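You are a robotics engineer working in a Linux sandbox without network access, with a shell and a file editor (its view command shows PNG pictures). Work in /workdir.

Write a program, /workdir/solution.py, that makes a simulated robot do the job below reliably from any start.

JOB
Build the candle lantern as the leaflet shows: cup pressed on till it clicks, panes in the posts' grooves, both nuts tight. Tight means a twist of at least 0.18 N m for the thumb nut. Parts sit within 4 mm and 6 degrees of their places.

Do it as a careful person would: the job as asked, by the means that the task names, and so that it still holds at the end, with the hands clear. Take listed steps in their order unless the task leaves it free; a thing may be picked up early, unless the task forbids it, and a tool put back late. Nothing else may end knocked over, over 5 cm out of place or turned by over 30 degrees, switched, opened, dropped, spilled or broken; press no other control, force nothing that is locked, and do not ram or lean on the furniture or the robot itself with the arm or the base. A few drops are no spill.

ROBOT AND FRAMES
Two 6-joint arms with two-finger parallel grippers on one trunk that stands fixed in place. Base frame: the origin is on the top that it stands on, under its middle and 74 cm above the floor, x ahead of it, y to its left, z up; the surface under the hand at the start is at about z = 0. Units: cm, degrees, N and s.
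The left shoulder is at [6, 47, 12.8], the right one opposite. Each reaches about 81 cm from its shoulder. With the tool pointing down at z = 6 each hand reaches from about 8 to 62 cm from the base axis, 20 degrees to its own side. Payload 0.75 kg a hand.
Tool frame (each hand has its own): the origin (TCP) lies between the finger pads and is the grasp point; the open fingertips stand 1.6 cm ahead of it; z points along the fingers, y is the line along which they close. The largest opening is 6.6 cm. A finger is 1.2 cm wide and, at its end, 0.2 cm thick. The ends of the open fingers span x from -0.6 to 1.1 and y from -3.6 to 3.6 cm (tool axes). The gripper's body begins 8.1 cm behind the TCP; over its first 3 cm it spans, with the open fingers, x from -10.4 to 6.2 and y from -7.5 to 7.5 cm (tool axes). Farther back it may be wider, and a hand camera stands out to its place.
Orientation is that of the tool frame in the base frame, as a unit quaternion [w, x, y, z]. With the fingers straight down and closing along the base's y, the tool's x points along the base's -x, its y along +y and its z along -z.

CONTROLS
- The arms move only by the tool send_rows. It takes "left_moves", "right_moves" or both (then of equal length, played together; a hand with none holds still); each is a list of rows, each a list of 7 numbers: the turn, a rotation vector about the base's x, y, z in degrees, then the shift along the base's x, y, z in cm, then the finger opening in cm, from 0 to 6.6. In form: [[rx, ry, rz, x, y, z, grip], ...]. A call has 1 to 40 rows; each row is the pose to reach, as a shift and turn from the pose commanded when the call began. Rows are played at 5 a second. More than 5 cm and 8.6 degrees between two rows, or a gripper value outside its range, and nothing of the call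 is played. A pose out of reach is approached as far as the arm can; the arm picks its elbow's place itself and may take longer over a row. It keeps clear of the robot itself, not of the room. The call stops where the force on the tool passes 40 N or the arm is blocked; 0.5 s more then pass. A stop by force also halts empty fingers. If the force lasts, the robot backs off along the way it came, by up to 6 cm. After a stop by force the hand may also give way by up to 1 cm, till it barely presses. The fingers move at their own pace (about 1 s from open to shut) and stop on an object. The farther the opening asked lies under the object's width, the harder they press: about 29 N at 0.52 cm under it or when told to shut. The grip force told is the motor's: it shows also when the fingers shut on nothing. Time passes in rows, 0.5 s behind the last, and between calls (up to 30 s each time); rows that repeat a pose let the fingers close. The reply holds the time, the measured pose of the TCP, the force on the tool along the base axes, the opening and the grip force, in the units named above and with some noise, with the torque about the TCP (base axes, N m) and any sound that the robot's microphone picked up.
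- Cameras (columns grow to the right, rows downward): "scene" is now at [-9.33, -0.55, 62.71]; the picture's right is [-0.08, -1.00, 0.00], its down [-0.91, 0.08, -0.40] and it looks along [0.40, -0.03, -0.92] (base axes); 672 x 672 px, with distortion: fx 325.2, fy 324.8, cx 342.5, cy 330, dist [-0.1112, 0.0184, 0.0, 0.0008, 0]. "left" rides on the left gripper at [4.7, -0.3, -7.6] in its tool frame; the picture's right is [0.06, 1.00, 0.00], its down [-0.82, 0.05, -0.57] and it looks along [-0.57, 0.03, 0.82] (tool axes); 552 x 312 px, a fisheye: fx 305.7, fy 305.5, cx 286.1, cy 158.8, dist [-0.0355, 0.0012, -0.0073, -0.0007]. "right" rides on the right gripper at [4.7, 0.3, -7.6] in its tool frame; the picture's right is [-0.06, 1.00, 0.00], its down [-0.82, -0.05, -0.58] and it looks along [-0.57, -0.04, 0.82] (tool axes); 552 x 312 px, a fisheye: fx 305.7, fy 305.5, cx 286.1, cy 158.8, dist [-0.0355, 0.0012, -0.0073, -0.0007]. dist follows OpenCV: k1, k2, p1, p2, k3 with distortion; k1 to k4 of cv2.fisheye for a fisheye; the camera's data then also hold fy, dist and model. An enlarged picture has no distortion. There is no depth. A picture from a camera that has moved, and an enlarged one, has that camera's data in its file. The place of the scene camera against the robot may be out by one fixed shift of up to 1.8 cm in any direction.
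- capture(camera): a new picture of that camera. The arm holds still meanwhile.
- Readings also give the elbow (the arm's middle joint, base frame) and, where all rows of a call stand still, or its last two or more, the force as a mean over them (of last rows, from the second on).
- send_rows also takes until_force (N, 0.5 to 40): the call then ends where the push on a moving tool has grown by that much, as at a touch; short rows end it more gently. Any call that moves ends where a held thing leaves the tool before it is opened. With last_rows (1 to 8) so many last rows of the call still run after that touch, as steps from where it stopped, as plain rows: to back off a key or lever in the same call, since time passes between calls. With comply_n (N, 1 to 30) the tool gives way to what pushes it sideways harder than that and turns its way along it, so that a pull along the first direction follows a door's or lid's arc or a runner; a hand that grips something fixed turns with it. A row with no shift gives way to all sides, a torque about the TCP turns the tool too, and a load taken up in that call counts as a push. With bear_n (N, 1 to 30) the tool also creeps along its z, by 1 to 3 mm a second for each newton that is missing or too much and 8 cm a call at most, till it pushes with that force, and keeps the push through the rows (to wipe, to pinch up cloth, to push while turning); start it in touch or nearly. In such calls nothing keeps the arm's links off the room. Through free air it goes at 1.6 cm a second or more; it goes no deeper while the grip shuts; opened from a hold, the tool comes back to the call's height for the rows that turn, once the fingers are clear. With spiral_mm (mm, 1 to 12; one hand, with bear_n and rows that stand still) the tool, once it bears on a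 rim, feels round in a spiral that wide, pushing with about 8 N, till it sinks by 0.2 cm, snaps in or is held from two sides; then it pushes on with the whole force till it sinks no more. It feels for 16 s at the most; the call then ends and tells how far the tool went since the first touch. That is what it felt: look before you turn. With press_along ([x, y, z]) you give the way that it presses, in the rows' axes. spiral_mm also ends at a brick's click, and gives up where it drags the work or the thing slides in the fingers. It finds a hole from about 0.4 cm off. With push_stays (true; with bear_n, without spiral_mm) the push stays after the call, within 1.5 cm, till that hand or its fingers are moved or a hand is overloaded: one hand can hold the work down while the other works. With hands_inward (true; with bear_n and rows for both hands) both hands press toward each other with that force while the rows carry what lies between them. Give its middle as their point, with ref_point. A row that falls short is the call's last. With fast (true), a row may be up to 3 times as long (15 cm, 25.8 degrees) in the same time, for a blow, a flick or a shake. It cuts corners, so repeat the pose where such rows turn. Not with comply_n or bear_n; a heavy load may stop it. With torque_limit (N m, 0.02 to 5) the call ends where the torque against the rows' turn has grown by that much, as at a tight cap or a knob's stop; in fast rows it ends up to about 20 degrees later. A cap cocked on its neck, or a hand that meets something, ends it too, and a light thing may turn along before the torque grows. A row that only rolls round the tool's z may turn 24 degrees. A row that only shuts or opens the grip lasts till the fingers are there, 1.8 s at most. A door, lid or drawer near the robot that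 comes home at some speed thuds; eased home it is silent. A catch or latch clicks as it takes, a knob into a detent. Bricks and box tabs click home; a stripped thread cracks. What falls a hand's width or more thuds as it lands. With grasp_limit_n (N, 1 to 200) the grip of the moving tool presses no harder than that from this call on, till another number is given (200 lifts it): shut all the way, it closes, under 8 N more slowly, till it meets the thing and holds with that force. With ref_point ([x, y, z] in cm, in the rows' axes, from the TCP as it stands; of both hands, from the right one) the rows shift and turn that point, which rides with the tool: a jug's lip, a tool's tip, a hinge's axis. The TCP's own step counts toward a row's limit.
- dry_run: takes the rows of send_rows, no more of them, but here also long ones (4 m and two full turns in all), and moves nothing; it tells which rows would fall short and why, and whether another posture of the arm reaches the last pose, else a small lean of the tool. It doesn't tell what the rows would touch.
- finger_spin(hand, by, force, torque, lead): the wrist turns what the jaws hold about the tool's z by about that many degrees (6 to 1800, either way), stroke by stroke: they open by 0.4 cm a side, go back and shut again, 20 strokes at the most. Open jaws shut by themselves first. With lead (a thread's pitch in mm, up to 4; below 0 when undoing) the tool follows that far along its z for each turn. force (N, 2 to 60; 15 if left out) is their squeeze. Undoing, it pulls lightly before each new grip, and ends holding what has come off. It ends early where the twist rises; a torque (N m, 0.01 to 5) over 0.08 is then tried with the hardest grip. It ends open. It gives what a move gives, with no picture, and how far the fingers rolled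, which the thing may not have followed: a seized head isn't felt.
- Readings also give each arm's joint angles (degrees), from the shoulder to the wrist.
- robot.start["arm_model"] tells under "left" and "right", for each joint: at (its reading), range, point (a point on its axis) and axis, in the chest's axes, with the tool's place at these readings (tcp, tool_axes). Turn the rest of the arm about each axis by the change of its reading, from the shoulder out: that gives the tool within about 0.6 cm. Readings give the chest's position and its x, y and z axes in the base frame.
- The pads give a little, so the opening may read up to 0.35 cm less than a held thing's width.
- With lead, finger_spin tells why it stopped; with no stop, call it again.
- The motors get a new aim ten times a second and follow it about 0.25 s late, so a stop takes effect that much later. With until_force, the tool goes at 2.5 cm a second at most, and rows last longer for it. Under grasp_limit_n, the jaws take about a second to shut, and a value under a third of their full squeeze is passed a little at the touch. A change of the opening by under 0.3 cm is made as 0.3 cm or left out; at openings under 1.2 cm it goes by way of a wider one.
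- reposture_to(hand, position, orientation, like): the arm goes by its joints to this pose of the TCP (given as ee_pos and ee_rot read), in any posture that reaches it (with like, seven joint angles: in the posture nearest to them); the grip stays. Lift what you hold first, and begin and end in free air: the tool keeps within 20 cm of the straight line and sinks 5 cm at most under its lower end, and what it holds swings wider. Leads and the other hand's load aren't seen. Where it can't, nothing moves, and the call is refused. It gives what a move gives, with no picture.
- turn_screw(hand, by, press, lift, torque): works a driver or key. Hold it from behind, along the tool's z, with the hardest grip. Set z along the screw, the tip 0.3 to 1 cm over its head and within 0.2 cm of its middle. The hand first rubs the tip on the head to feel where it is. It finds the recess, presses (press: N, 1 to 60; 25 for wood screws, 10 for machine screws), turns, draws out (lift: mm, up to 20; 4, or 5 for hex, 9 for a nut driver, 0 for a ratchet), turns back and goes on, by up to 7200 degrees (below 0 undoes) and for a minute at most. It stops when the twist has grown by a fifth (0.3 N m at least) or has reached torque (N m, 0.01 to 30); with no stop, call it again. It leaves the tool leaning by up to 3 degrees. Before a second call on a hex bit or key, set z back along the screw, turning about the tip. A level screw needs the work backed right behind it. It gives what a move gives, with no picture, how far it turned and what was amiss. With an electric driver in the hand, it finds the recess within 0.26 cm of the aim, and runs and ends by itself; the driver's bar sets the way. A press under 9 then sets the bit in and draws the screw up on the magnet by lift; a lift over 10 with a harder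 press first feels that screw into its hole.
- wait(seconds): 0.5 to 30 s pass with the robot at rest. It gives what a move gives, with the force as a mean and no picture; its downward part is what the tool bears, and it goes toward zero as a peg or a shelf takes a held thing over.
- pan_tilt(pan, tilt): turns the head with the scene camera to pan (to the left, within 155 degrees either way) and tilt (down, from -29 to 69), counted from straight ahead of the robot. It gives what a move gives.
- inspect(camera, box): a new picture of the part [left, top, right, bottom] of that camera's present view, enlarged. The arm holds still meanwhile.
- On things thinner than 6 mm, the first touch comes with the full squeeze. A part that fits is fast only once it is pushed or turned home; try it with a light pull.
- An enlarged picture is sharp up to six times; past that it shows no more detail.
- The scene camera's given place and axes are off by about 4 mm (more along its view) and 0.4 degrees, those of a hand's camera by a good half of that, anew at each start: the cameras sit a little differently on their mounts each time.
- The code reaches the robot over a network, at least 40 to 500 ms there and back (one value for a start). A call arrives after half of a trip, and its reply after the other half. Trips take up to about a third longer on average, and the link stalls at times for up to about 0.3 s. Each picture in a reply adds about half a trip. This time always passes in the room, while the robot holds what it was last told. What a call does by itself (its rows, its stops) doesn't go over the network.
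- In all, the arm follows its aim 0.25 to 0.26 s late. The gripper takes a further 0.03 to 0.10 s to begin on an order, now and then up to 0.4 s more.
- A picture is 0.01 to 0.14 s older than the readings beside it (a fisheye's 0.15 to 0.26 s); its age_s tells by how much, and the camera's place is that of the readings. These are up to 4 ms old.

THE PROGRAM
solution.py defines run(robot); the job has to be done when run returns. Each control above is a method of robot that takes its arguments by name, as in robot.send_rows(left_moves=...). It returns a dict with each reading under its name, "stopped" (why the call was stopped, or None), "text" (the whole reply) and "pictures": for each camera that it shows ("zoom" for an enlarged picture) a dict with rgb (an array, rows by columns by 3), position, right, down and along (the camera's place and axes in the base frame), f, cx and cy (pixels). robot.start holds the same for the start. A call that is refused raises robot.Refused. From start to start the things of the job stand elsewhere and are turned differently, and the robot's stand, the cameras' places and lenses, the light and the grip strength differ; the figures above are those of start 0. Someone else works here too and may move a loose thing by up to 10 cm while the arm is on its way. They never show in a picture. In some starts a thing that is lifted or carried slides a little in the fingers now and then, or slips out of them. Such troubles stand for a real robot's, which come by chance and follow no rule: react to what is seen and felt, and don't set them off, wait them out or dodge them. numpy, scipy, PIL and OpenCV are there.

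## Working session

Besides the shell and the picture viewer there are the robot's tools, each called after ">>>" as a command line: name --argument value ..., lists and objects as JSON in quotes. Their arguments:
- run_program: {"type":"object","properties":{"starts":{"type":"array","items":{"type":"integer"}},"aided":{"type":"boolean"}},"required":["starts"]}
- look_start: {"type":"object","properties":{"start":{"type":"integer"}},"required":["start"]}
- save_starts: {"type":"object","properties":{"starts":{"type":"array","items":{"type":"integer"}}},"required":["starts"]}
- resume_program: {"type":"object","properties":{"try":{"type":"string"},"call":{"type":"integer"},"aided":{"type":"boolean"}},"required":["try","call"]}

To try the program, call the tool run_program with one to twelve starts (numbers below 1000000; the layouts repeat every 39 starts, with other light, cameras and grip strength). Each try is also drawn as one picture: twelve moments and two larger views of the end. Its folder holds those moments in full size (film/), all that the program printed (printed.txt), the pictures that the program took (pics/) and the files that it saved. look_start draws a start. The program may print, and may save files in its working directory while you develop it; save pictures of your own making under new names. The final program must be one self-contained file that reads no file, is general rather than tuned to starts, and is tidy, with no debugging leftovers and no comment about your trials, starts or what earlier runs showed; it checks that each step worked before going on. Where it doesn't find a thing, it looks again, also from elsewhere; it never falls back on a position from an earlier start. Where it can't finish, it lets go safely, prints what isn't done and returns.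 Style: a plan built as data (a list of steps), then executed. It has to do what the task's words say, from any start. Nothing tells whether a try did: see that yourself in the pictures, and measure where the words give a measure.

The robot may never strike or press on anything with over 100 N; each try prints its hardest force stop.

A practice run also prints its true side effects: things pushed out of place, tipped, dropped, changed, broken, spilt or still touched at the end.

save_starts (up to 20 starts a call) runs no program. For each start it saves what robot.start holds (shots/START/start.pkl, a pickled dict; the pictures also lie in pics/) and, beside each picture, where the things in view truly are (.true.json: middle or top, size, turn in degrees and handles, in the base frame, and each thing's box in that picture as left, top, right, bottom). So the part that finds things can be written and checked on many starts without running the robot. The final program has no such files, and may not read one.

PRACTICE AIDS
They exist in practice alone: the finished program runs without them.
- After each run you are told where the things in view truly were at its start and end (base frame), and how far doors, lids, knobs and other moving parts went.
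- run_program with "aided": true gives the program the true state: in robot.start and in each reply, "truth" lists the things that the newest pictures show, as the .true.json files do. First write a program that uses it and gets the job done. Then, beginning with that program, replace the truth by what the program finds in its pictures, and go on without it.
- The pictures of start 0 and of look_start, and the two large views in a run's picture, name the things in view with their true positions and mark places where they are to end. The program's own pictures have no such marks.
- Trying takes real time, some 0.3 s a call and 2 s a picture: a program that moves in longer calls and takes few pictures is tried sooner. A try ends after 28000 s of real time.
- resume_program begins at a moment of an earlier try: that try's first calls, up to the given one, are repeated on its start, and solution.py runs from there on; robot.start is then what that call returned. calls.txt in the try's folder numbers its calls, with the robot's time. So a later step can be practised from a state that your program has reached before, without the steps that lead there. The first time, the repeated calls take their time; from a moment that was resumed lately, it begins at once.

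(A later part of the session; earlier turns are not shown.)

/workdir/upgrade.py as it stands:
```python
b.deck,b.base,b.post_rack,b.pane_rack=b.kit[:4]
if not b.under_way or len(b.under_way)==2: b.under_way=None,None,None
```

```bash
cd /workdir; ls; wc -l src/*.py; cat solution.py
```

```text
__pycache__
cal5.pkl
cal5left.pkl
cal5right.pkl
dev.py
dry.py
dry_0.txt
dry_1.txt
dry_2.txt
dry_a.txt
dry_b.txt
dryall.sh
e1.py
edit1.py
explib.py
harness.py
kin0.py
layouts.json
mont.py
o1.txt
o2.txt
ov.py
parfit.py
pics
plot.py
runs
shots
sol_dev.py
solution.py
src
src_bak1
src_bak2
src_bak3
src_old
start0
t1.py
t10.py
t11.py
t12.py
t13.py
t14.py
t15.py
t16.py
t17.py
t18.py
t19.py
t2.py
t20.py
t21.py
t22.py
t23.py
t24.py
t25.py
t26.py
t27.py
t28.py
t29.py
t3.py
t30.py
t31.py
t32.py
t33.py
t4.py
t5.py
t6.py
t7.py
t8.py
t9.py
tab.py
tr.py
upgrade.py
x1.py
    85 src/a_geom.py
   155 src/b_shape.py
   208 src/c_parts.py
   326 src/d_view.py
   149 src/e_kin.py
   209 src/f_arm.py
   110 src/g_plan.py
   184 src/h_sight.py
   146 src/j_job.py
   386 src/k_move.py
   458 src/l_build.py
   161 src/l_flat.py
    62 src/m_plan.py
  2639 total
import sys; sys.path.insert(0,'/workdir')
def run(robot):
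    import x1 as X, dev, time
    from x1 import np,log,flat,rot,pose,Z,shifted,apply
    b,plan,k=X.load(robot,'044_start123/state_697.pkl'); arm=b.right; rig=b.rig
    part=[p for p in b.parts(X.GLASS) if p.parent is None][0]
    def look():
        views=[b.sight.view(arm),b.sight.view(None,X.outline_points([part]))]
        ok=b.sight.measure(arm,views,[part],[X.Loose(part,(1.2,1.2,0),(0,0,8),(0,0,6.45))]); log(X.fmt(X.plate_of(part))); X.truth_pane(b); assert ok
    dev.spy=lambda k:(X.snap(b,arm,'arc%d'%k),X.truth_pane(b))
    look()
    r=X.Raiser(b,part)
    for _ in range(6):
        t=time.process_time(); moves,wall=r.clear_route(); log('route',[(X.fmt(m[0]),m[2]) for m in moves],time.process_time()-t)
        if not moves: break
        r.make(*moves[0]); look()
    b.wall=wall; X.save(b,plan,k)
    try: r.tip_up(wall)
    except X.Trouble as e: log(e)
    dev.spy(99)
    X.save(b,plan,k)
```

```bash
cd /workdir; cat src/l_flat.py; cat harness.py
```

```text
# ---------------------------------------------------------------- raising a pane that lies flat

PLATE = Shape().box(PANE / 2, 4.15, 0, 0.32)  # a pane that lies along x
ON_PLATE = pose((-PANE / 2, 0, 0.16), np.c_[Y, Z, X])
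TIPS = np.array([0.35, 0, 1.6])               # between the fingertips, in the tool's frame
SPREAD = 4.4                                  # the opening in which the fingertips drag or push a pane


def fingertips(place, heading, tilt=0.0):
    return pose(place, hand_down(heading, tilt)) @ pose(-TIPS)


def plate_of(part):
    """Where a pane that lies down is, seen from above."""
    along = part.pose[:3, 2]
    return flat(*apply(part.pose, PANE / 2 * Z)[:2], np.degrees(np.arctan2(along[1], along[0])))


class Raiser:
    """A pane is too wide to be gripped where it lies, so it is dragged to its rack and tipped up against that."""

    def __init__(self, shop, part):
        self.shop, self.part, self.arm, self.rig = shop, part, shop.glazier(), shop.rig
        self.without = [part, *shop.arm_bodies()]

    def room(self, plate):
        """How near the pane comes to anything at a pose."""
        things = [thing for thing in self.shop.things if thing not in self.without]
        return min(gap(PLATE, plate, thing.shape, thing.pose) for thing in things) if self.shop.sight.over_table(plate[:3, 3], 8) else 0

    def best_track(self, tracks):
        """Of some lists of poses for the tool, the first along which the hand has room; or None."""
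        space = self.shop.space(self.arm, self.without, opening=SPREAD)
        for tools in tracks:
            tools = [shifted(tools[0], 2.5 * Z), *tools]
            postures = [space.linkage.solve(tool) for tool in tools]
            if (all(joints is not None for joints in postures) and np.abs(np.diff(postures, axis=0)).max() < 30
                    and all(space.clearance(joints, table=False) > 0.7 for joints in postures)):
                return tools[1:]
        return None

    def checked(self, plates, holds, force):
        """A move of the pane through poses, as its end, the tool's poses and the force down; None if there is no room."""
        least = min(self.room(plates[0]) - 0.05, 0.7)
        tools = all(self.room(plate) > least for plate in plates[::-1]) and self.best_track(holds)
        return (plates[-1], tools, force) if tools else None

    def drag(self, start, shift):
        """The fingertips press on the pane's middle; that shifts it, but does not turn it."""
        plates = straight(start, shifted(start, shift), 1.0)
        return self.checked(plates, ([plate @ fingertips(0.32 * Z, heading, tilt) for plate in plates]
                                     for tilt in (0, 20, -20) for heading in range(0, 360, 45)), 9.0)

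    def swing(self, start, end, turn):
        """The fingertips push a long edge near one end; that turns the pane about a point beyond its other end."""
        side = end * np.sign(turn)
        plates = [start @ flat(-12.5 * end, 0, angle) @ flat(12.5 * end, 0) for angle in np.linspace(0, turn, 12)]
        track = [start @ flat(0, -1.3 * side), *plates]
        return self.checked(plates, ([plate @ fingertips((3.4 * end, -4.7 * side, 0), heading) for plate in track]
                                     for heading in (90, -90)), 0.0)

    def arc(self, wall):
        """The tool's poses as it pushes the pane's far edge to a wall, and tips it up a little past upright."""
        angles = np.radians(np.r_[0, 0, 0, 0:97:6])
        places = np.c_[-PANE * np.cos(angles) - 0.32 * np.sin(angles) - 0.55, 0 * angles, PANE * np.sin(angles)]
        places[:3, 0] -= (2.7, 1.8, 0.9)
        forces = np.c_[np.cos(angles), 0 * angles, -np.sin(angles)] * (5 + 4 * np.sin(angles))[:, None]
        tools = self.best_track([wall @ fingertips(place, heading) for place in places] for heading in (0, 180))
        return tools, forces @ wall[:3, :3].T

    def walls(self):
        """Poses at the foot of the rack's sides, with x into it, at which the pane can be tipped up."""
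        rack = self.shop.pane_rack
        sides = [flat(0, 0, turn) @ flat(-5.2, along) for turn in (0, 180) for along in (0, -5.5, 5.5)]
        walls = [rack.pose @ side for side in sides + [flat(0, 0, turn) @ flat(-10.0, 0) for turn in (90, 270)]]
        return [wall for wall in walls if self.room(wall @ flat(-PANE / 2 - 1.2, 0)) > 0.8 and self.arc(wall)[0]]

    def route(self):
        """The fewest moves that bring the pane square in front of a wall, and that wall; or None."""
        walls, start = self.walls(), plate_of(self.part)
        queue, seen = [(start, [])], set()
        for plate, moves in islice(queue, 400 * bool(walls)):
            turns = [wrap(yaw_of(wall) - yaw_of(plate), 180) for wall in walls]
            for wall in sorted((wall for wall, turn in zip(walls, turns) if abs(turn) < 10),
                               key=lambda wall: length((wall - plate)[:2, 3])):
                shift = apply(wall, (-PANE / 2 - 1.3, 0, 0)) - plate[:3, 3]
                last = [self.drag(plate, shift)] if length(shift) > 0.7 else []
                if all(last):
                    return moves + last, wall
            options = [self.swing(plate, end, turn) for end in (1, -1)
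                       for turn in {round(np.clip(turn, -45, 45)) for turn in turns if abs(turn) >= 10}]
            options += [self.drag(plate, span * rot(heading * Z) @ X) for span in (3.5, 8) for heading in range(0, 360, 45)
                        if (tuple(np.rint((plate[:2, 3] + span * rot(heading * Z)[:2, 0]) / 2.5)), round(yaw_of(plate))) not in seen]
            for move in filter(None, options):
                key = tuple(np.rint(move[0][:2, 3] / 2.5)), round(yaw_of(move[0]))
                if key not in seen:
                    seen.add(key)
                    queue.append((move[0], moves + [move]))
        return None

    def clear_route(self):
        """A route, with the small parts moved out of it where it cannot go round them."""
        shop, found = self.shop, self.route()
        if not found:
            loose = [part for part in shop.parts() if movable(part)]
            self.without += loose
            found = self.route()
            if not found:
                raise Trouble("there is no room to raise the pane")
            stops = [plate_of(self.part), *[move[0] for move in found[0]], found[1] @ flat(-PANE / 2, 0)]
            plates = [plate for leg in pairwise(stops) for plate in straight(*leg, 3.0)]
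            for part in loose:
                if min(gap(BASE.shape.block_around, plate, part.shape, part.pose) for plate in plates) < 0.5:
                    shop.shift(part, self.arm, [*plates, shop.base.pose])
            del self.without[-len(loose):]
        return found

    def touch(self, tool):
        """Bring the fingertips down at a pose till they touch; gives how much higher that is."""
        self.arm.opening = SPREAD
        self.shop.hover(self.arm, [shifted(tool, rise * Z) for rise in (4, 2.5)])
        self.rig.slide(self.arm, shifted(tool, 1.0 * Z))
        self.rig.settle(self.arm, shifted(tool, 0.8 * Z), TIPS, 0.2)
        return self.rig.creep(self.arm, shifted(tool, -0.9 * Z), TIPS) - 0.9

    def lift_off(self):
        self.rig.slide(self.arm, shifted(self.arm.hand.pose, 3 * Z))

    def skim(self, tools):
        """Lead the fingertips through poses just over the table; gives how much higher than thought that is."""
        rise = self.touch(tools[0]) + 0.12
        for tool in tools:
            self.rig.slide(self.arm, shifted(tool, rise * Z))
            log('   skim', offset(shifted(tool, rise * Z), self.arm.hand.pose), self.arm.force)
        return rise

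    def make(self, end, tools, force):
        if force:
            rise = self.touch(tools[0]) + 0.05
            tools = [shifted(tool, rise * Z) for tool in [tools[0], *tools]]
            pull = 0.12 * unit((tools[-1] - tools[0])[:3, 3]) - Z
            self.rig.bear(self.arm, tools, [force * pull] * len(tools))
        else:
            rise = self.skim(tools)
        log('MOVE', force, rise, offset(tools[-1], self.arm.hand.pose), self.arm.force)
        self.lift_off()
        self.part.pose = end @ ON_PLATE

    def tip_up(self, wall):
        tools, forces = self.arc(wall)
        rise = self.skim(tools[:4])
        tools = [shifted(tool, rise * Z) for tool in tools]
        self.rig.bear(self.arm, tools[3:4], forces[3:4])
        log('PUSHED', rise, offset(tools[3], self.arm.hand.pose), self.arm.force)
        for k in range(4, len(tools), 4):
            self.rig.bear(self.arm, tools[k:k + 4], forces[k:k + 4])
            log('ARC', k, offset(tools[k + 3], self.arm.hand.pose), self.arm.force)
            spy(k)
        self.lift_off()
"""dev only: logging, checkpoints, truth"""
from dev import *
import dev,os,traceback
LOG=open('log.txt','w') if not os.getcwd().rstrip('/').endswith('workdir') else sys.stdout
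class Counted:
    def __init__(s,robot,n=0): s.__dict__.update(r=robot,n=n,truth=None,last=None,t=0,pic=None)
    def __getattr__(s,k):
        a=getattr(s.r,k)
        if k in('start','Refused'): return a
        def f(**kw):
            s.__dict__['n']+=1; r=a(**kw); s.__dict__['last']=r
            if r.get('truth'):
                s.__dict__['truth']=r['truth']
                if k in('capture','inspect'): print(json.dumps([s.n,[(t['name'],t['centre'],t['yaw'],t['tilt'],t['foot_top_z']) for t in r['truth']]]),file=open('truth.txt','a'))
            if 't' in r: s.__dict__['t']=r['t']
            if 'left_grip_width' in r: print(s.n,r['t'],k,len(kw.get('left_moves') or kw.get('right_moves') or []),*[x for a in('left','right') if a+'_moves' in kw for x in(a[0],r[a+'_ee_pos'],r[a+'_grip_width'],r[a+'_grip_force'],r[a+'_ft_force'],r[a+'_moment'],kw[a+'_moves'][-1][-1])],int(time.time()),file=open('raw.txt','a'))
            if r.get('stopped'): log('STOPPED',r['stopped'])
            extra=[l for l in r['text'].split('\n') if not l.startswith(('t:','left_','right_','chest','head pan','left joints allow','right joints allow','taken','truth'))] if k not in('capture','inspect') else []
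            if extra: log('EXTRA',extra,[k for k in r if not k.startswith(('left_','right_','chest','head')) and k not in('t','text','pictures','stopped','truth')])
            return r
        return f
R=[None]; LAST={}
def log(*a):
    print('[%d %.0fs]'%((R[0].n,R[0].t) if R[0] else (0,0)),*a,file=LOG,flush=True)
dev.log=log
def fmt(T): return '(%.2f %.2f %.2f y%.1f l%.1f)'%(*T[:3,3],yaw_of(T),lean_of(T))
_measure=Sight.measure
def measure(self,arm,views,bodies,loose,*a,**k):
    t=time.process_time(); h0=arm.hand.pose if arm else None; fits=[]
    _undo=Loose.undo; shots=[]
    def draw():
        if not shots: shots.append([overlay(v,bodies,self.screens()) for v in views])
    def undo(s): draw(); _undo(s)
    _q=Fit.quality
    def q(s,*b): fits[:]=[s]; return _q(s,*b)
    Loose.undo=undo; Fit.quality=q
    try: f=_measure(self,arm,views,bodies,loose,*a,**k)
    finally: Loose.undo=_undo; Fit.quality=_q
    draw(); os.makedirs('ov',exist_ok=True); mont(shots[0],len(views),'ov/%04d.jpg'%R[0].n)
    log('look',arm.side[0] if arm else '-','OK' if f else 'FAIL',' '.join('%s %.2f/%d'%(b.name[:6],fits[0].quality(b),fits[0].seen[b]) for b in bodies[:4]),'| hand',offset(arm.hand.pose,h0) if arm else '',
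        *['| %s %s'%(l.body.name,offset(l.frame(),(l.first if l.body.parent is None else l.body.parent.pose@l.first)@l.pivot)) for l in loose[:2]],'%.1fs'%(time.process_time()-t))
    return f
Sight.measure=measure
def wrap_robot(robot,n=0): R[0]=Counted(robot,n); return R[0]
KINDS={k.name:k for k in list(globals().values()) if isinstance(k,Kind)}
class Pk(pickle.Pickler):
    def persistent_id(s,o):
        if isinstance(o,Kind): return ('kind',o.name)
        if isinstance(o,Counted): return ('robot','')
        if isinstance(o,Shape):
            for k in KINDS.values():
                if k.shape is o: return ('shape',k.name)
        if isinstance(o,Seat): return ('seat',o.name)
def seats_of(plan):
    out={}
    for step in plan:
        for a in step[2:]:
            for s in a if isinstance(a,list) else [a]:
                if isinstance(s,Seat): out[s.name]=s
    return out
def save(b,plan,number,tag=''):
    with open('state_%d.pkl'%R[0].n,'wb') as f: Pk(f).dump((b,{n:(s.part,s.turn) for n,s in seats_of(plan).items()},plan[number][0],R[0].n))
    log('=====',plan[number][0],tag,'cpu %.0f'%time.process_time(),'rss',__import__('resource').getrusage(0).ru_maxrss//1024,time.strftime('%H:%M'))
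def load(robot,path):
    plan=make_plan(); seats=seats_of(plan); c=wrap_robot(robot) if robot else None
    class Up(pickle.Unpickler):
        def persistent_load(s,p): return {'kind':lambda:KINDS[p[1]],'shape':lambda:KINDS[p[1]].shape,'robot':lambda:c,'seat':lambda:seats[p[1]]}[p[0]]()
    b,st,name,n=Up(open('/workdir/runs/'+path,'rb')).load()
    for k,(part,turn) in st.items(): seats[k].part,seats[k].turn=part,turn
    if robot:
        c.__dict__['n']=n
        for a in b.arms:
            if a.side+'_ee_pos' in robot.start: assert np.abs(a.linkage.read(robot.start,a.side)-a.joints).max()<1,'wrong call'
    if os.path.exists('/workdir/upgrade.py'): exec(open('/workdir/upgrade.py').read(),{**globals(),'b':b,'plan':plan})
    return b,plan,[s[0] for s in plan].index(name)
def show_truth(*names):
    for t in R[0].truth or []:
        if any(n in t['name'] for n in names): log('   truth',t['name'],t['centre'],t['yaw'],t['tilt'],t['foot_top_z'])
_nudge=Rig.nudge
VERBOSE=[0]
def nudge(self,arm,goal,point,shift):
    b=apply(arm.hand.pose,point); _nudge(self,arm,goal,point,shift); a=apply(arm.hand.pose,point)
    if VERBOSE[0]: log('   nudge',shift,'gone',a-b,'miss',apply(goal,point)-a,offset(goal,arm.hand.pose)[3:],'F',arm.force)
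Rig.nudge=nudge
def _print(*a): log('PRINT',*a); print(*a)
dev.print=_print
def main(robot,path=None,until=None,strict=False):
    if path: b,plan,first=load(robot,path)
    else: b,plan,first=Builder(wrap_robot(robot)),make_plan(),0
    for number,step in list(enumerate(plan))[first:]:
        save(b,plan,number)
        LAST.update(seats=seats_of(plan),plan=plan)
        if until and step[0].startswith(until): LAST['until']=1; return b
        if step[0]=='press the cup on':
            for p in b.parts(): log('   map',p.name,fmt(p.pose))
        try: ok=carry_out(b,step,*([1] if strict else []))
        except Exception: log(traceback.format_exc()); raise
        if not ok:
            if not strict: carry_out(b,("let go",Builder.give_up),2)
            print('not done:',step[0]); return b
    log('BUILT'); print('built in %.0f s'%R[0].t); return b
NAMES={'lantern base':BASE,'beeswax candle':CANDLE,'corner post':CORNER_POST,'glass pane':GLASS,'top frame':TOP_FRAME,'copper hood':HOOD,'strap handle':STRAP,'candle cup':CUP,'thumb nut':NUT}
```

```bash
cd /workdir; cat src/a_geom.py src/b_shape.py src/c_parts.py
```

```text
from functools import cache, cached_property
from itertools import islice, pairwise, product

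import cv2
import numpy as np
from scipy.spatial.transform import Rotation

X, Y, Z = np.eye(3)


# ---------------------------------------------------------------- geometry (cm, degrees)

def rot(vector):
    """Rotation matrix of a rotation vector in degrees."""
    return cv2.Rodrigues(np.radians(np.asarray(vector, float)))[0]


def turn_of(matrix):
    """Rotation vector, in degrees, of a rotation matrix or a pose."""
    return Rotation.from_matrix(matrix[:3, :3]).as_rotvec(degrees=True)


def pose(place=(0, 0, 0), axes=np.eye(3)):
    result = np.eye(4)
    result[:3, :3], result[:3, 3] = axes, place
    return result


def flat(x, y, yaw=0.0, z=0.0):
    """Pose of an upright thing."""
    return pose((x, y, z), rot(yaw * Z))


def inv(frame):
    return pose(-frame[:3, :3].T @ frame[:3, 3], frame[:3, :3].T)


def apply(frame, points):
    return np.asarray(points, float) @ frame[:3, :3].T + frame[:3, 3]


def shifted(frame, shift):
    return pose(frame[:3, 3] + shift, frame[:3, :3])


def yaw_of(frame):
    return np.degrees(np.arctan2(frame[1, 0], frame[0, 0]))


def lean_of(frame):
    return np.degrees(np.arccos(np.clip(frame[2, 2], -1, 1)))


def wrap(angle, period=360.0):
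    return (angle + period / 2) % period - period / 2


def length(vector):
    return np.linalg.norm(vector, axis=-1)


def unit(vector):
    return vector / np.maximum(length(vector), 1e-9)[..., None]


def offset(goal, frame):
    """Shift and turn, in the world's axes, that take frame to goal."""
    return np.r_[goal[:3, 3] - frame[:3, 3], turn_of(goal[:3, :3] @ frame[:3, :3].T)]


def moved(frame, step):
    """Inverse of offset."""
    return pose(frame[:3, 3] + step[:3], rot(step[3:]) @ frame[:3, :3])


def straight(start, end, stride):
    """Poses on the straight way from start to end, both included, some stride cm or six times as many degrees apart."""
    step = offset(end, start)
    count = int(max(length(step[:3]), length(step[3:]) / 6) / stride) + 1
    return [moved(start, step * k / count) for k in range(count + 1)]


def hand_down(heading, tilt=0.0):
    """Tool axes: fingers down, camera looking along heading, fingertips swung that way by tilt."""
    return rot(heading * Z) @ rot(-tilt * Y) @ np.diag([-1.0, 1.0, -1.0])


# ---------------------------------------------------------------- shapes

def oblong(half_x, half_y, z, x=0.0, y=0.0):
    return np.array([[x + a * half_x, y + b * half_y, z] for a, b in ((-1, -1), (1, -1), (1, 1), (-1, 1))])


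def ring(radius, z, x=0.0, y=0.0, sides=20):
    angles = np.arange(sides) * 2 * np.pi / sides
    return np.c_[x + radius * np.cos(angles), y + radius * np.sin(angles), np.full(sides, z)]


class Shape:
    """A thing's outline: edges that pictures show, and convex solids that hide what is behind them."""

    def __init__(self):
        self.edges = np.zeros((0, 14))  # two ends, the two faces' normals, outline only, weight
        self.solids = []                # planes (normal, distance) of each solid
        self.corners = []
        self.clear = False              # glass hides nothing

    def line(self, start, end, normal, other=None, outline=False, weight=1.0):
        other = normal if other is None else other
        self.edges = np.vstack([self.edges, np.r_[start, end, normal, other, outline, weight]])
        return self

    def loop(self, points, normal=Z, weight=1.0):
        for start, end in zip(points, np.roll(points, -1, 0)):
            self.line(start, end, normal, weight=weight)
        return self

    def block(self, low, high, weights=(1.0, 1.0, 1.0), solid=True):
        """A solid between two polygons; weights are for its lower rim, its sides and its upper rim."""
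        count = len(low)
        middle = np.r_[low, high].mean(0)
        after = np.roll(np.arange(count), -1)
        normals = unit(np.vstack([np.cross(low[after] - low, high - low),
                                  np.cross(low[1] - low[0], low[2] - low[1]),
                                  np.cross(high[1] - high[0], high[2] - high[1])]))
        anchors = np.vstack([low, low[:1], high[:1]])
        normals *= np.sign(np.sum(normals * (anchors - middle), 1))[:, None]
        for i, j in enumerate(after):
            if weights[0]:
                self.line(low[i], low[j], normals[i], normals[-2], weight=weights[0])
            if weights[1]:
                self.line(low[j], high[j], normals[i], normals[j], count > 8, weights[1])
            if weights[2]:
                self.line(high[i], high[j], normals[i], normals[-1], weight=weights[2])
        if solid:
            self.solids.append(np.c_[normals, np.sum(normals * anchors, 1)])
            self.corners.append(np.r_[low, high])
        return self

    def box(self, half_x, half_y, bottom, top, x=0.0, y=0.0, **options):
        return self.block(oblong(half_x, half_y, bottom, x, y), oblong(half_x, half_y, top, x, y), **options)

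    def round(self, radius, bottom, top, x=0.0, y=0.0, sides=20, **options):
        return self.block(ring(radius, bottom, x, y, sides), ring(radius, top, x, y, sides), **options)

    def hides(self, points, eye, margin=-0.03):
        """Which of the points a solid, other than the eye's own housing, hides (all in the shape's own frame)."""
        hidden = np.zeros(len(points), bool)
        for planes in () if self.clear else self.solids:
            at_point = points @ planes[:, :3].T - planes[:, 3] - margin
            at_eye = planes[:, :3] @ eye - planes[:, 3] - margin
            if at_eye.max() < 0.5:
                continue
            slope = at_eye - at_point
            crossing = -at_point / np.where(np.abs(slope) < 1e-9, 1e-9, slope)
            enters = np.where(slope < 0, crossing, 0).max(1).clip(0)
            leaves = np.where(slope >= 0, crossing, 1).min(1).clip(None, 1)
            hidden |= enters < leaves
        return hidden

    @cached_property
    def cloud(self):
        """Points along the edges of its solids."""
        points = []
        for corners in self.corners:
            low, high = np.split(corners, 2)
            for start, end in zip(np.r_[low, high, low], np.r_[np.roll(low, 1, 0), np.roll(high, 1, 0), high]):
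                points.append(np.linspace(start, end, int(length(end - start) / 0.9) + 1, endpoint=False))
        return np.vstack(points)

    @cached_property
    def bounds(self):
        """The middle and the half sides of the box around it."""
        low, high = self.cloud.min(0), self.cloud.max(0)
        return (low + high) / 2, (high - low) / 2

    @cached_property
    def block_around(self):
        (x, y, z), half = self.bounds
        return Shape().box(half[0], half[1], z - half[2], z + half[2], x, y, weights=(0, 0, 0))

    @cached_property
    def planes(self):
        return np.vstack(self.solids), np.cumsum([0] + [len(solid) for solid in self.solids[:-1]])

    def distances(self, points):
        planes, starts = self.planes
        return np.maximum.reduceat(points @ planes[:, :3].T - planes[:, 3], starts, 1).min(1)

    def distance(self, points):
        """How near the nearest of the points (in its own frame) comes, up to FAR."""
        middle, half = self.bounds
        points = points[np.all(np.abs(points - middle) < half + FAR, 1)]
        return min(FAR, self.distances(points).min()) if len(points) else FAR

    @cached_property
    def filling(self):
        """Points spread through its solids."""
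        middle, half = self.bounds
        points = middle + half * np.random.default_rng(0).uniform(-1, 1, (6000, 3))
        return points[self.distances(points) < 0][:64]


FAR = 3.0


def gap(shape, frame, other, other_frame):
    """The distance between two shapes, up to FAR; below zero where they overlap."""
    between = inv(other_frame) @ frame
    (middle, half), (other_middle, other_half) = shape.bounds, other.bounds
    if np.any(np.abs(apply(between, middle) - other_middle) > other_half + np.abs(between[:3, :3]) @ half + FAR):
        return FAR
    return min(other.distance(apply(between, shape.cloud)), shape.distance(apply(inv(between), other.cloud)))


class Body:
    """Something with a pose: free in the room, or riding on a parent (a hand, the lantern's base)."""

    def __init__(self, name, shape=None, local=np.eye(4), parent=None):
        self.name, self.shape, self.local, self.parent = name, shape, local.copy(), parent

    @property
    def pose(self):
        return self.local if self.parent is None else self.parent.pose @ self.local

    @pose.setter
    def pose(self, value):
        self.local = value.copy() if self.parent is None else inv(self.parent.pose) @ value

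    @property
    def place(self):
        return self.pose[:3, 3]

    def attach(self, parent):
        now = self.pose
        self.parent = parent
        self.pose = now

    def rides_on(self, other):
        return self is other or (self.parent is not None and self.parent.rides_on(other))


# ---------------------------------------------------------------- the kit's parts (origin: middle of the foot)

BOARD = 2.2       # thickness of the base
SOCKET = 4.8      # the posts' sockets, from the base's middle
ROD = 8.5         # the rods, from the base's middle
ROD_TOP = 19.0
POST = 13.0       # a post between its shoulders
TENON = 1.5
PANE = 12.9
FRAME = 1.6
FOOT = 0.28       # thickness of the strap's feet
PITCH = 0.1       # of the rods' thread
CORNERS = ((1, 1), (-1, 1), (-1, -1), (1, -1))


def base_shape():
    shape = Shape().box(10, 6.8, 0, BOARD, weights=(0.3, 0.5, 1))
    for a, b in CORNERS:
        shape.loop(oblong(0.54, 0.54, BOARD, a * SOCKET, b * SOCKET), weight=1.5)
    for x in (-ROD, ROD):
        shape.round(0.29, BOARD + 0.3, ROD_TOP - 0.05, x, sides=12, weights=(0, 0.6, 1))
        shape.round(0.59, BOARD, BOARD + 0.3, x, sides=6, weights=(0.3, 0, 1))
    return shape.round(0.38, BOARD, BOARD + 0.7, sides=12)


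def frame_shape():
    shape = Shape().box(10, 6.8, 0, FRAME, weights=(0.3, 0.5, 1), solid=False)
    for side in (-1, 1):
        shape.box(3.5, 6.8, 0, FRAME, x=6.5 * side, weights=(0, 0, 0))
        shape.box(3.2, 1.9, 0, FRAME, y=4.9 * side, weights=(0, 0, 0))
        shape.loop(ring(0.4, FRAME, side * ROD, sides=12), weight=1.5)
    for a, b in CORNERS:
        shape.loop(oblong(0.59, 0.59, FRAME, a * SOCKET, b * SOCKET), weight=1.5)
    return shape.loop(oblong(3.0, 3.0, FRAME))


def post_shape(grooves=True):
    """A post; its grooves are in the faces that look along +x and +y."""
    shape = Shape().box(1.09, 1.09, 0, POST)
    for shoulder, way in ((POST, 1), (0, -1)):
        neck = shoulder + way * (TENON - 0.15)
        shape.box(0.5, 0.5, shoulder, neck, weights=(0.5, 1, 1))
        shape.block(oblong(0.5, 0.5, neck), oblong(0.35, 0.35, shoulder + way * TENON), weights=(0, 0, 0.7))
    if grooves:
        for out, across in ((X, Y), (Y, X)):
            for side in (-0.25, 0.25):
                lip = 1.09 * out + side * across
                shape.line(lip, lip + POST * Z, out, weight=0.7)
                shape.line(lip + POST * Z, 0.5 * out + side * across + POST * Z, Z)
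    return shape


def pane_shape():
    shape = Shape().box(4.15, 0.16, 0, PANE)
    shape.clear = True
    return shape


def cup_shape():
    shape = Shape().round(2.8, 0, 0.25, sides=32, weights=(0.4, 0, 1))
    shape.round(0.9, 0.25, 1.25, weights=(0, 0.5, 0)).round(1.41, 1.25, 3.4, weights=(0.4, 1, 1))
    return shape.loop(ring(1.13, 3.4))


def candle_shape():
    shape = Shape().round(1.05, 0.2, 6.7).round(0.08, 7.0, 7.77, sides=10, weights=(0, 0.3, 1))
    return shape.block(ring(1.05, 6.7), ring(0.75, 7.0), weights=(0, 0, 0.3))


def hood_shape():
    shape = Shape().box(2.85, 2.85, 0, 0.8, weights=(0, 0, 0)).box(3.9, 3.9, 0.8, 1.1, weights=(0.5, 0, 1))
    shape.block(oblong(3.9, 3.9, 1.1), oblong(1.4, 1.4, 3.22), weights=(0, 1, 1))
    shape.round(1.29, 3.22, 5.0, weights=(0.3, 0.7, 0))
    return shape.block(ring(1.62, 5.0), ring(0.1, 5.6), weights=(1, 0, 0))


def strap_shape():
    shape = Shape()
    for side in (-1, 1):
        shape.box(2.27, 1.1, 0, FOOT, side * 7.43, weights=(0.5, 0, 1))
        shape.loop(ring(0.41, FOOT, side * ROD, sides=12))
    half = np.array([(5.31, 0.25), (5.13, 4.5), (3.96, 6.5), (1.81, 7.48)])
    arch = np.r_[half, half[::-1] * [-1, 1]]
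    for start, end in zip(arch, arch[1:]):
        out = unit(end - start)[::-1] * [0.115, -0.115]
        side = np.array([start - out, start + out, end + out, end - out])
        shape.block(np.insert(side, 1, -0.9, 1), np.insert(side, 1, 0.9, 1), weights=(0.7, 0, 0.7))
    return shape


def nut_shape():
    shape = Shape().round(0.75, 0, 0.5, sides=12, weights=(0.4, 0.2, 0)).round(1.28, 0.5, 1.6, weights=(0.7, 1, 1))
    return shape.loop(ring(0.34, 1.6, sides=12), weight=2)


def rack_shape(half_x, half_y, height):
    return Shape().box(half_x, half_y, 0, height, weights=(0.3, 0.5, 1))


def lantern_shape():
    """The room that the finished lantern takes."""
    return Shape().box(10, 6.8, 0, ROD_TOP, weights=(0, 0, 0)).box(5.4, 3.9, ROD_TOP, 24.5, weights=(0, 0, 0))


def leaflet_shape():
    return Shape().block(oblong(0.6, 21.3, 0, 0.4), oblong(0.6, 21.3, 26, 14.9), weights=(0, 0, 0))


def finger_outline():
    """The edges of the open fingers that their own camera sees."""
    shape = Shape()
    for side in (-1, 1):
        near, far = np.array([0.86, 3.3 * side, 1.58]), np.array([-0.15, 3.3 * side, 1.58])
        shape.line(near, far, -Z, weight=2).line(far, far + [-0.67, 0, -4], -Z)
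        shape.line(near + 0.05 * side * Y, near + [0.425, 1.45 * side, -2.5], -Z)
    return shape


@cache
def hand_shape(opening):
    """The gripper's solids in its tool frame."""
    shape, none = Shape(), (0, 0, 0)
    for side in (-1, 1):
        inner = side * opening / 2
        shape.block(oblong(0.58, 0.13, 1.62, 0.35, inner + side * 0.1),
                    oblong(1.9, 1.2, -4.6, 0.55, inner + side * 1.17), weights=none)
        shape.box(2.2, 1.0, -8.1, -4.6, 0.3, inner + side * 1.45, weights=none)
    shape.box(2.6, 7.5, -10.8, -8.1, weights=none).box(3.0, 2.6, -21, -10.8, weights=none)
    return shape.box(3.9, 2.4, -13.5, -8.1, -6.5, weights=none).box(1.5, 1.3, -10.6, -8.1, 4.7, weights=none)


def limb_shape(half, span):
    return Shape().box(half, half, -half, span + half, weights=(0, 0, 0))


def pedestal_shape():
    shape = Shape().round(11.0, 0, 1.2, sides=8, weights=(0, 0, 0)).round(7.5, 0, 14, sides=8, weights=(0, 0, 0))
    return shape.box(7, 6, 0, 7, x=-13, weights=(0, 0, 0))


def mast_shape(head):
    shape = Shape().round(5.7, 0, 2.5, sides=12, weights=(0, 0, 0))
    return shape.block(oblong(3, 3, 0), oblong(3, 3, head[2] - 8, head[0] - 3, head[1]), weights=(0, 0, 0))


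WIDE = 6.6  # the hand's largest opening
PAD = 0.25  # the middle of the finger pads, along the tool's x


class Kind:
    """A kind of part: its shape, the turn that leaves it looking the same, and how it is gripped."""

    def __init__(self, name, shape, period, width=0.0, points=(), every=15, depth=0.0, tint="warm", falls=(), stock=()):
        self.name, self.shape, self.period, self.width, self.depth = name, shape, period, width, depth
        self.tint, self.stock = tint, stock  # of a rack: the kind and the pose of each part in it
        self.leans = (0, *falls)             # of its axis as it stands, and as it may lie after a fall
        self.points = np.array(points, float)
        self.holds = list(product(self.points, range(0, 360, every)))
        self.round = period == 15
        self.opening = min(width + (2.0 if width > 1 else 0.95), WIDE)
        self.height = shape.cloud[:, 2].max()
        self.point = np.array([PAD, 0, depth])  # where the hand holds it, in the tool's frame
        self.overlap = self.height - points[0][2] - depth + 1.6 if points else 0.0  # of the fingers and the part

    def grips(self, tilt):
        """Poses of the tool in the part's frame."""
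        return [pose(point, hand_down(heading, tilt)) @ pose(-self.point) for point, heading in self.holds]

    def resting(self, axes):
        """Its pose at the origin when it rests on the table, turned that way."""
        return pose(-(self.shape.cloud @ axes[2]).min() * Z, axes)

    def next_lean(self, lean):
        """The lean that a fallen part is turned to: upright, or on its side if it is upside down."""
        return self.leans[-2] if lean == 180 else 0

    def clear_of(self, tool, spare=0.8):
        """The tool drawn back from a grip until the fingertips are off the part."""
        return tool @ pose(-(self.overlap + spare) * Z)


BASE = Kind("base", base_shape(), 180)
CUP = Kind("cup", cup_shape(), 15, 2.82, [(0, 0, 2.4)], depth=0.5, falls=(114, 180))
CANDLE = Kind("candle", candle_shape(), 15, 2.1, [(0, 0, 5.6)], depth=0.3, falls=(90,))
CORNER_POST = Kind("post", post_shape(), 360, 2.18, [(0, 0, 11.3)], 90)
GLASS = Kind("pane", pane_shape(), 180, 0.3, [(0, 0, 10.0)], 180)
TOP_FRAME = Kind("frame", frame_shape(), 180, 3.8, [(0, 4.9, 0.9), (0, -4.9, 0.9)], 180, 0.95)
HOOD = Kind("hood", hood_shape(), 90, 3.24, [(0, 0, 4.6)], depth=0.4, falls=(120,))
STRAP = Kind("strap", strap_shape(), 180, 1.8, [(0, 0, 7.5)], 180, 0.3, "black")
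NUT = Kind("nut", nut_shape(), 15, 2.54, [(0, 0, 1.1)], depth=0.95, falls=(41, 90, 180))
POST_RACK = Kind("post rack", rack_shape(2.17, 11.0, 2.0), 180,
                 stock=[(CORNER_POST, flat(0, 5.6 * k - 8.4, z=2.0)) for k in range(4)])
PANE_RACK = Kind("pane rack", rack_shape(5.2, 10.0, 2.73), 180, tint="glassy",
                 stock=[(GLASS, flat(0, 5.0 * k - 7.5, z=0.5)) for k in range(4)])
LARGE = (TOP_FRAME, BASE, POST_RACK, PANE_RACK)
SMALL = (HOOD, STRAP, CUP, CANDLE, NUT, NUT)


class Part(Body):
    def __init__(self, kind, frame=np.eye(4), parent=None):
        super().__init__(kind.name, kind.shape, frame, parent)
        self.kind = kind
        self.grip, self.home = None, None  # how it was last taken, and from where (parent and pose on it)

    def fallen(self):
        return lean_of(self.pose) > 30
```

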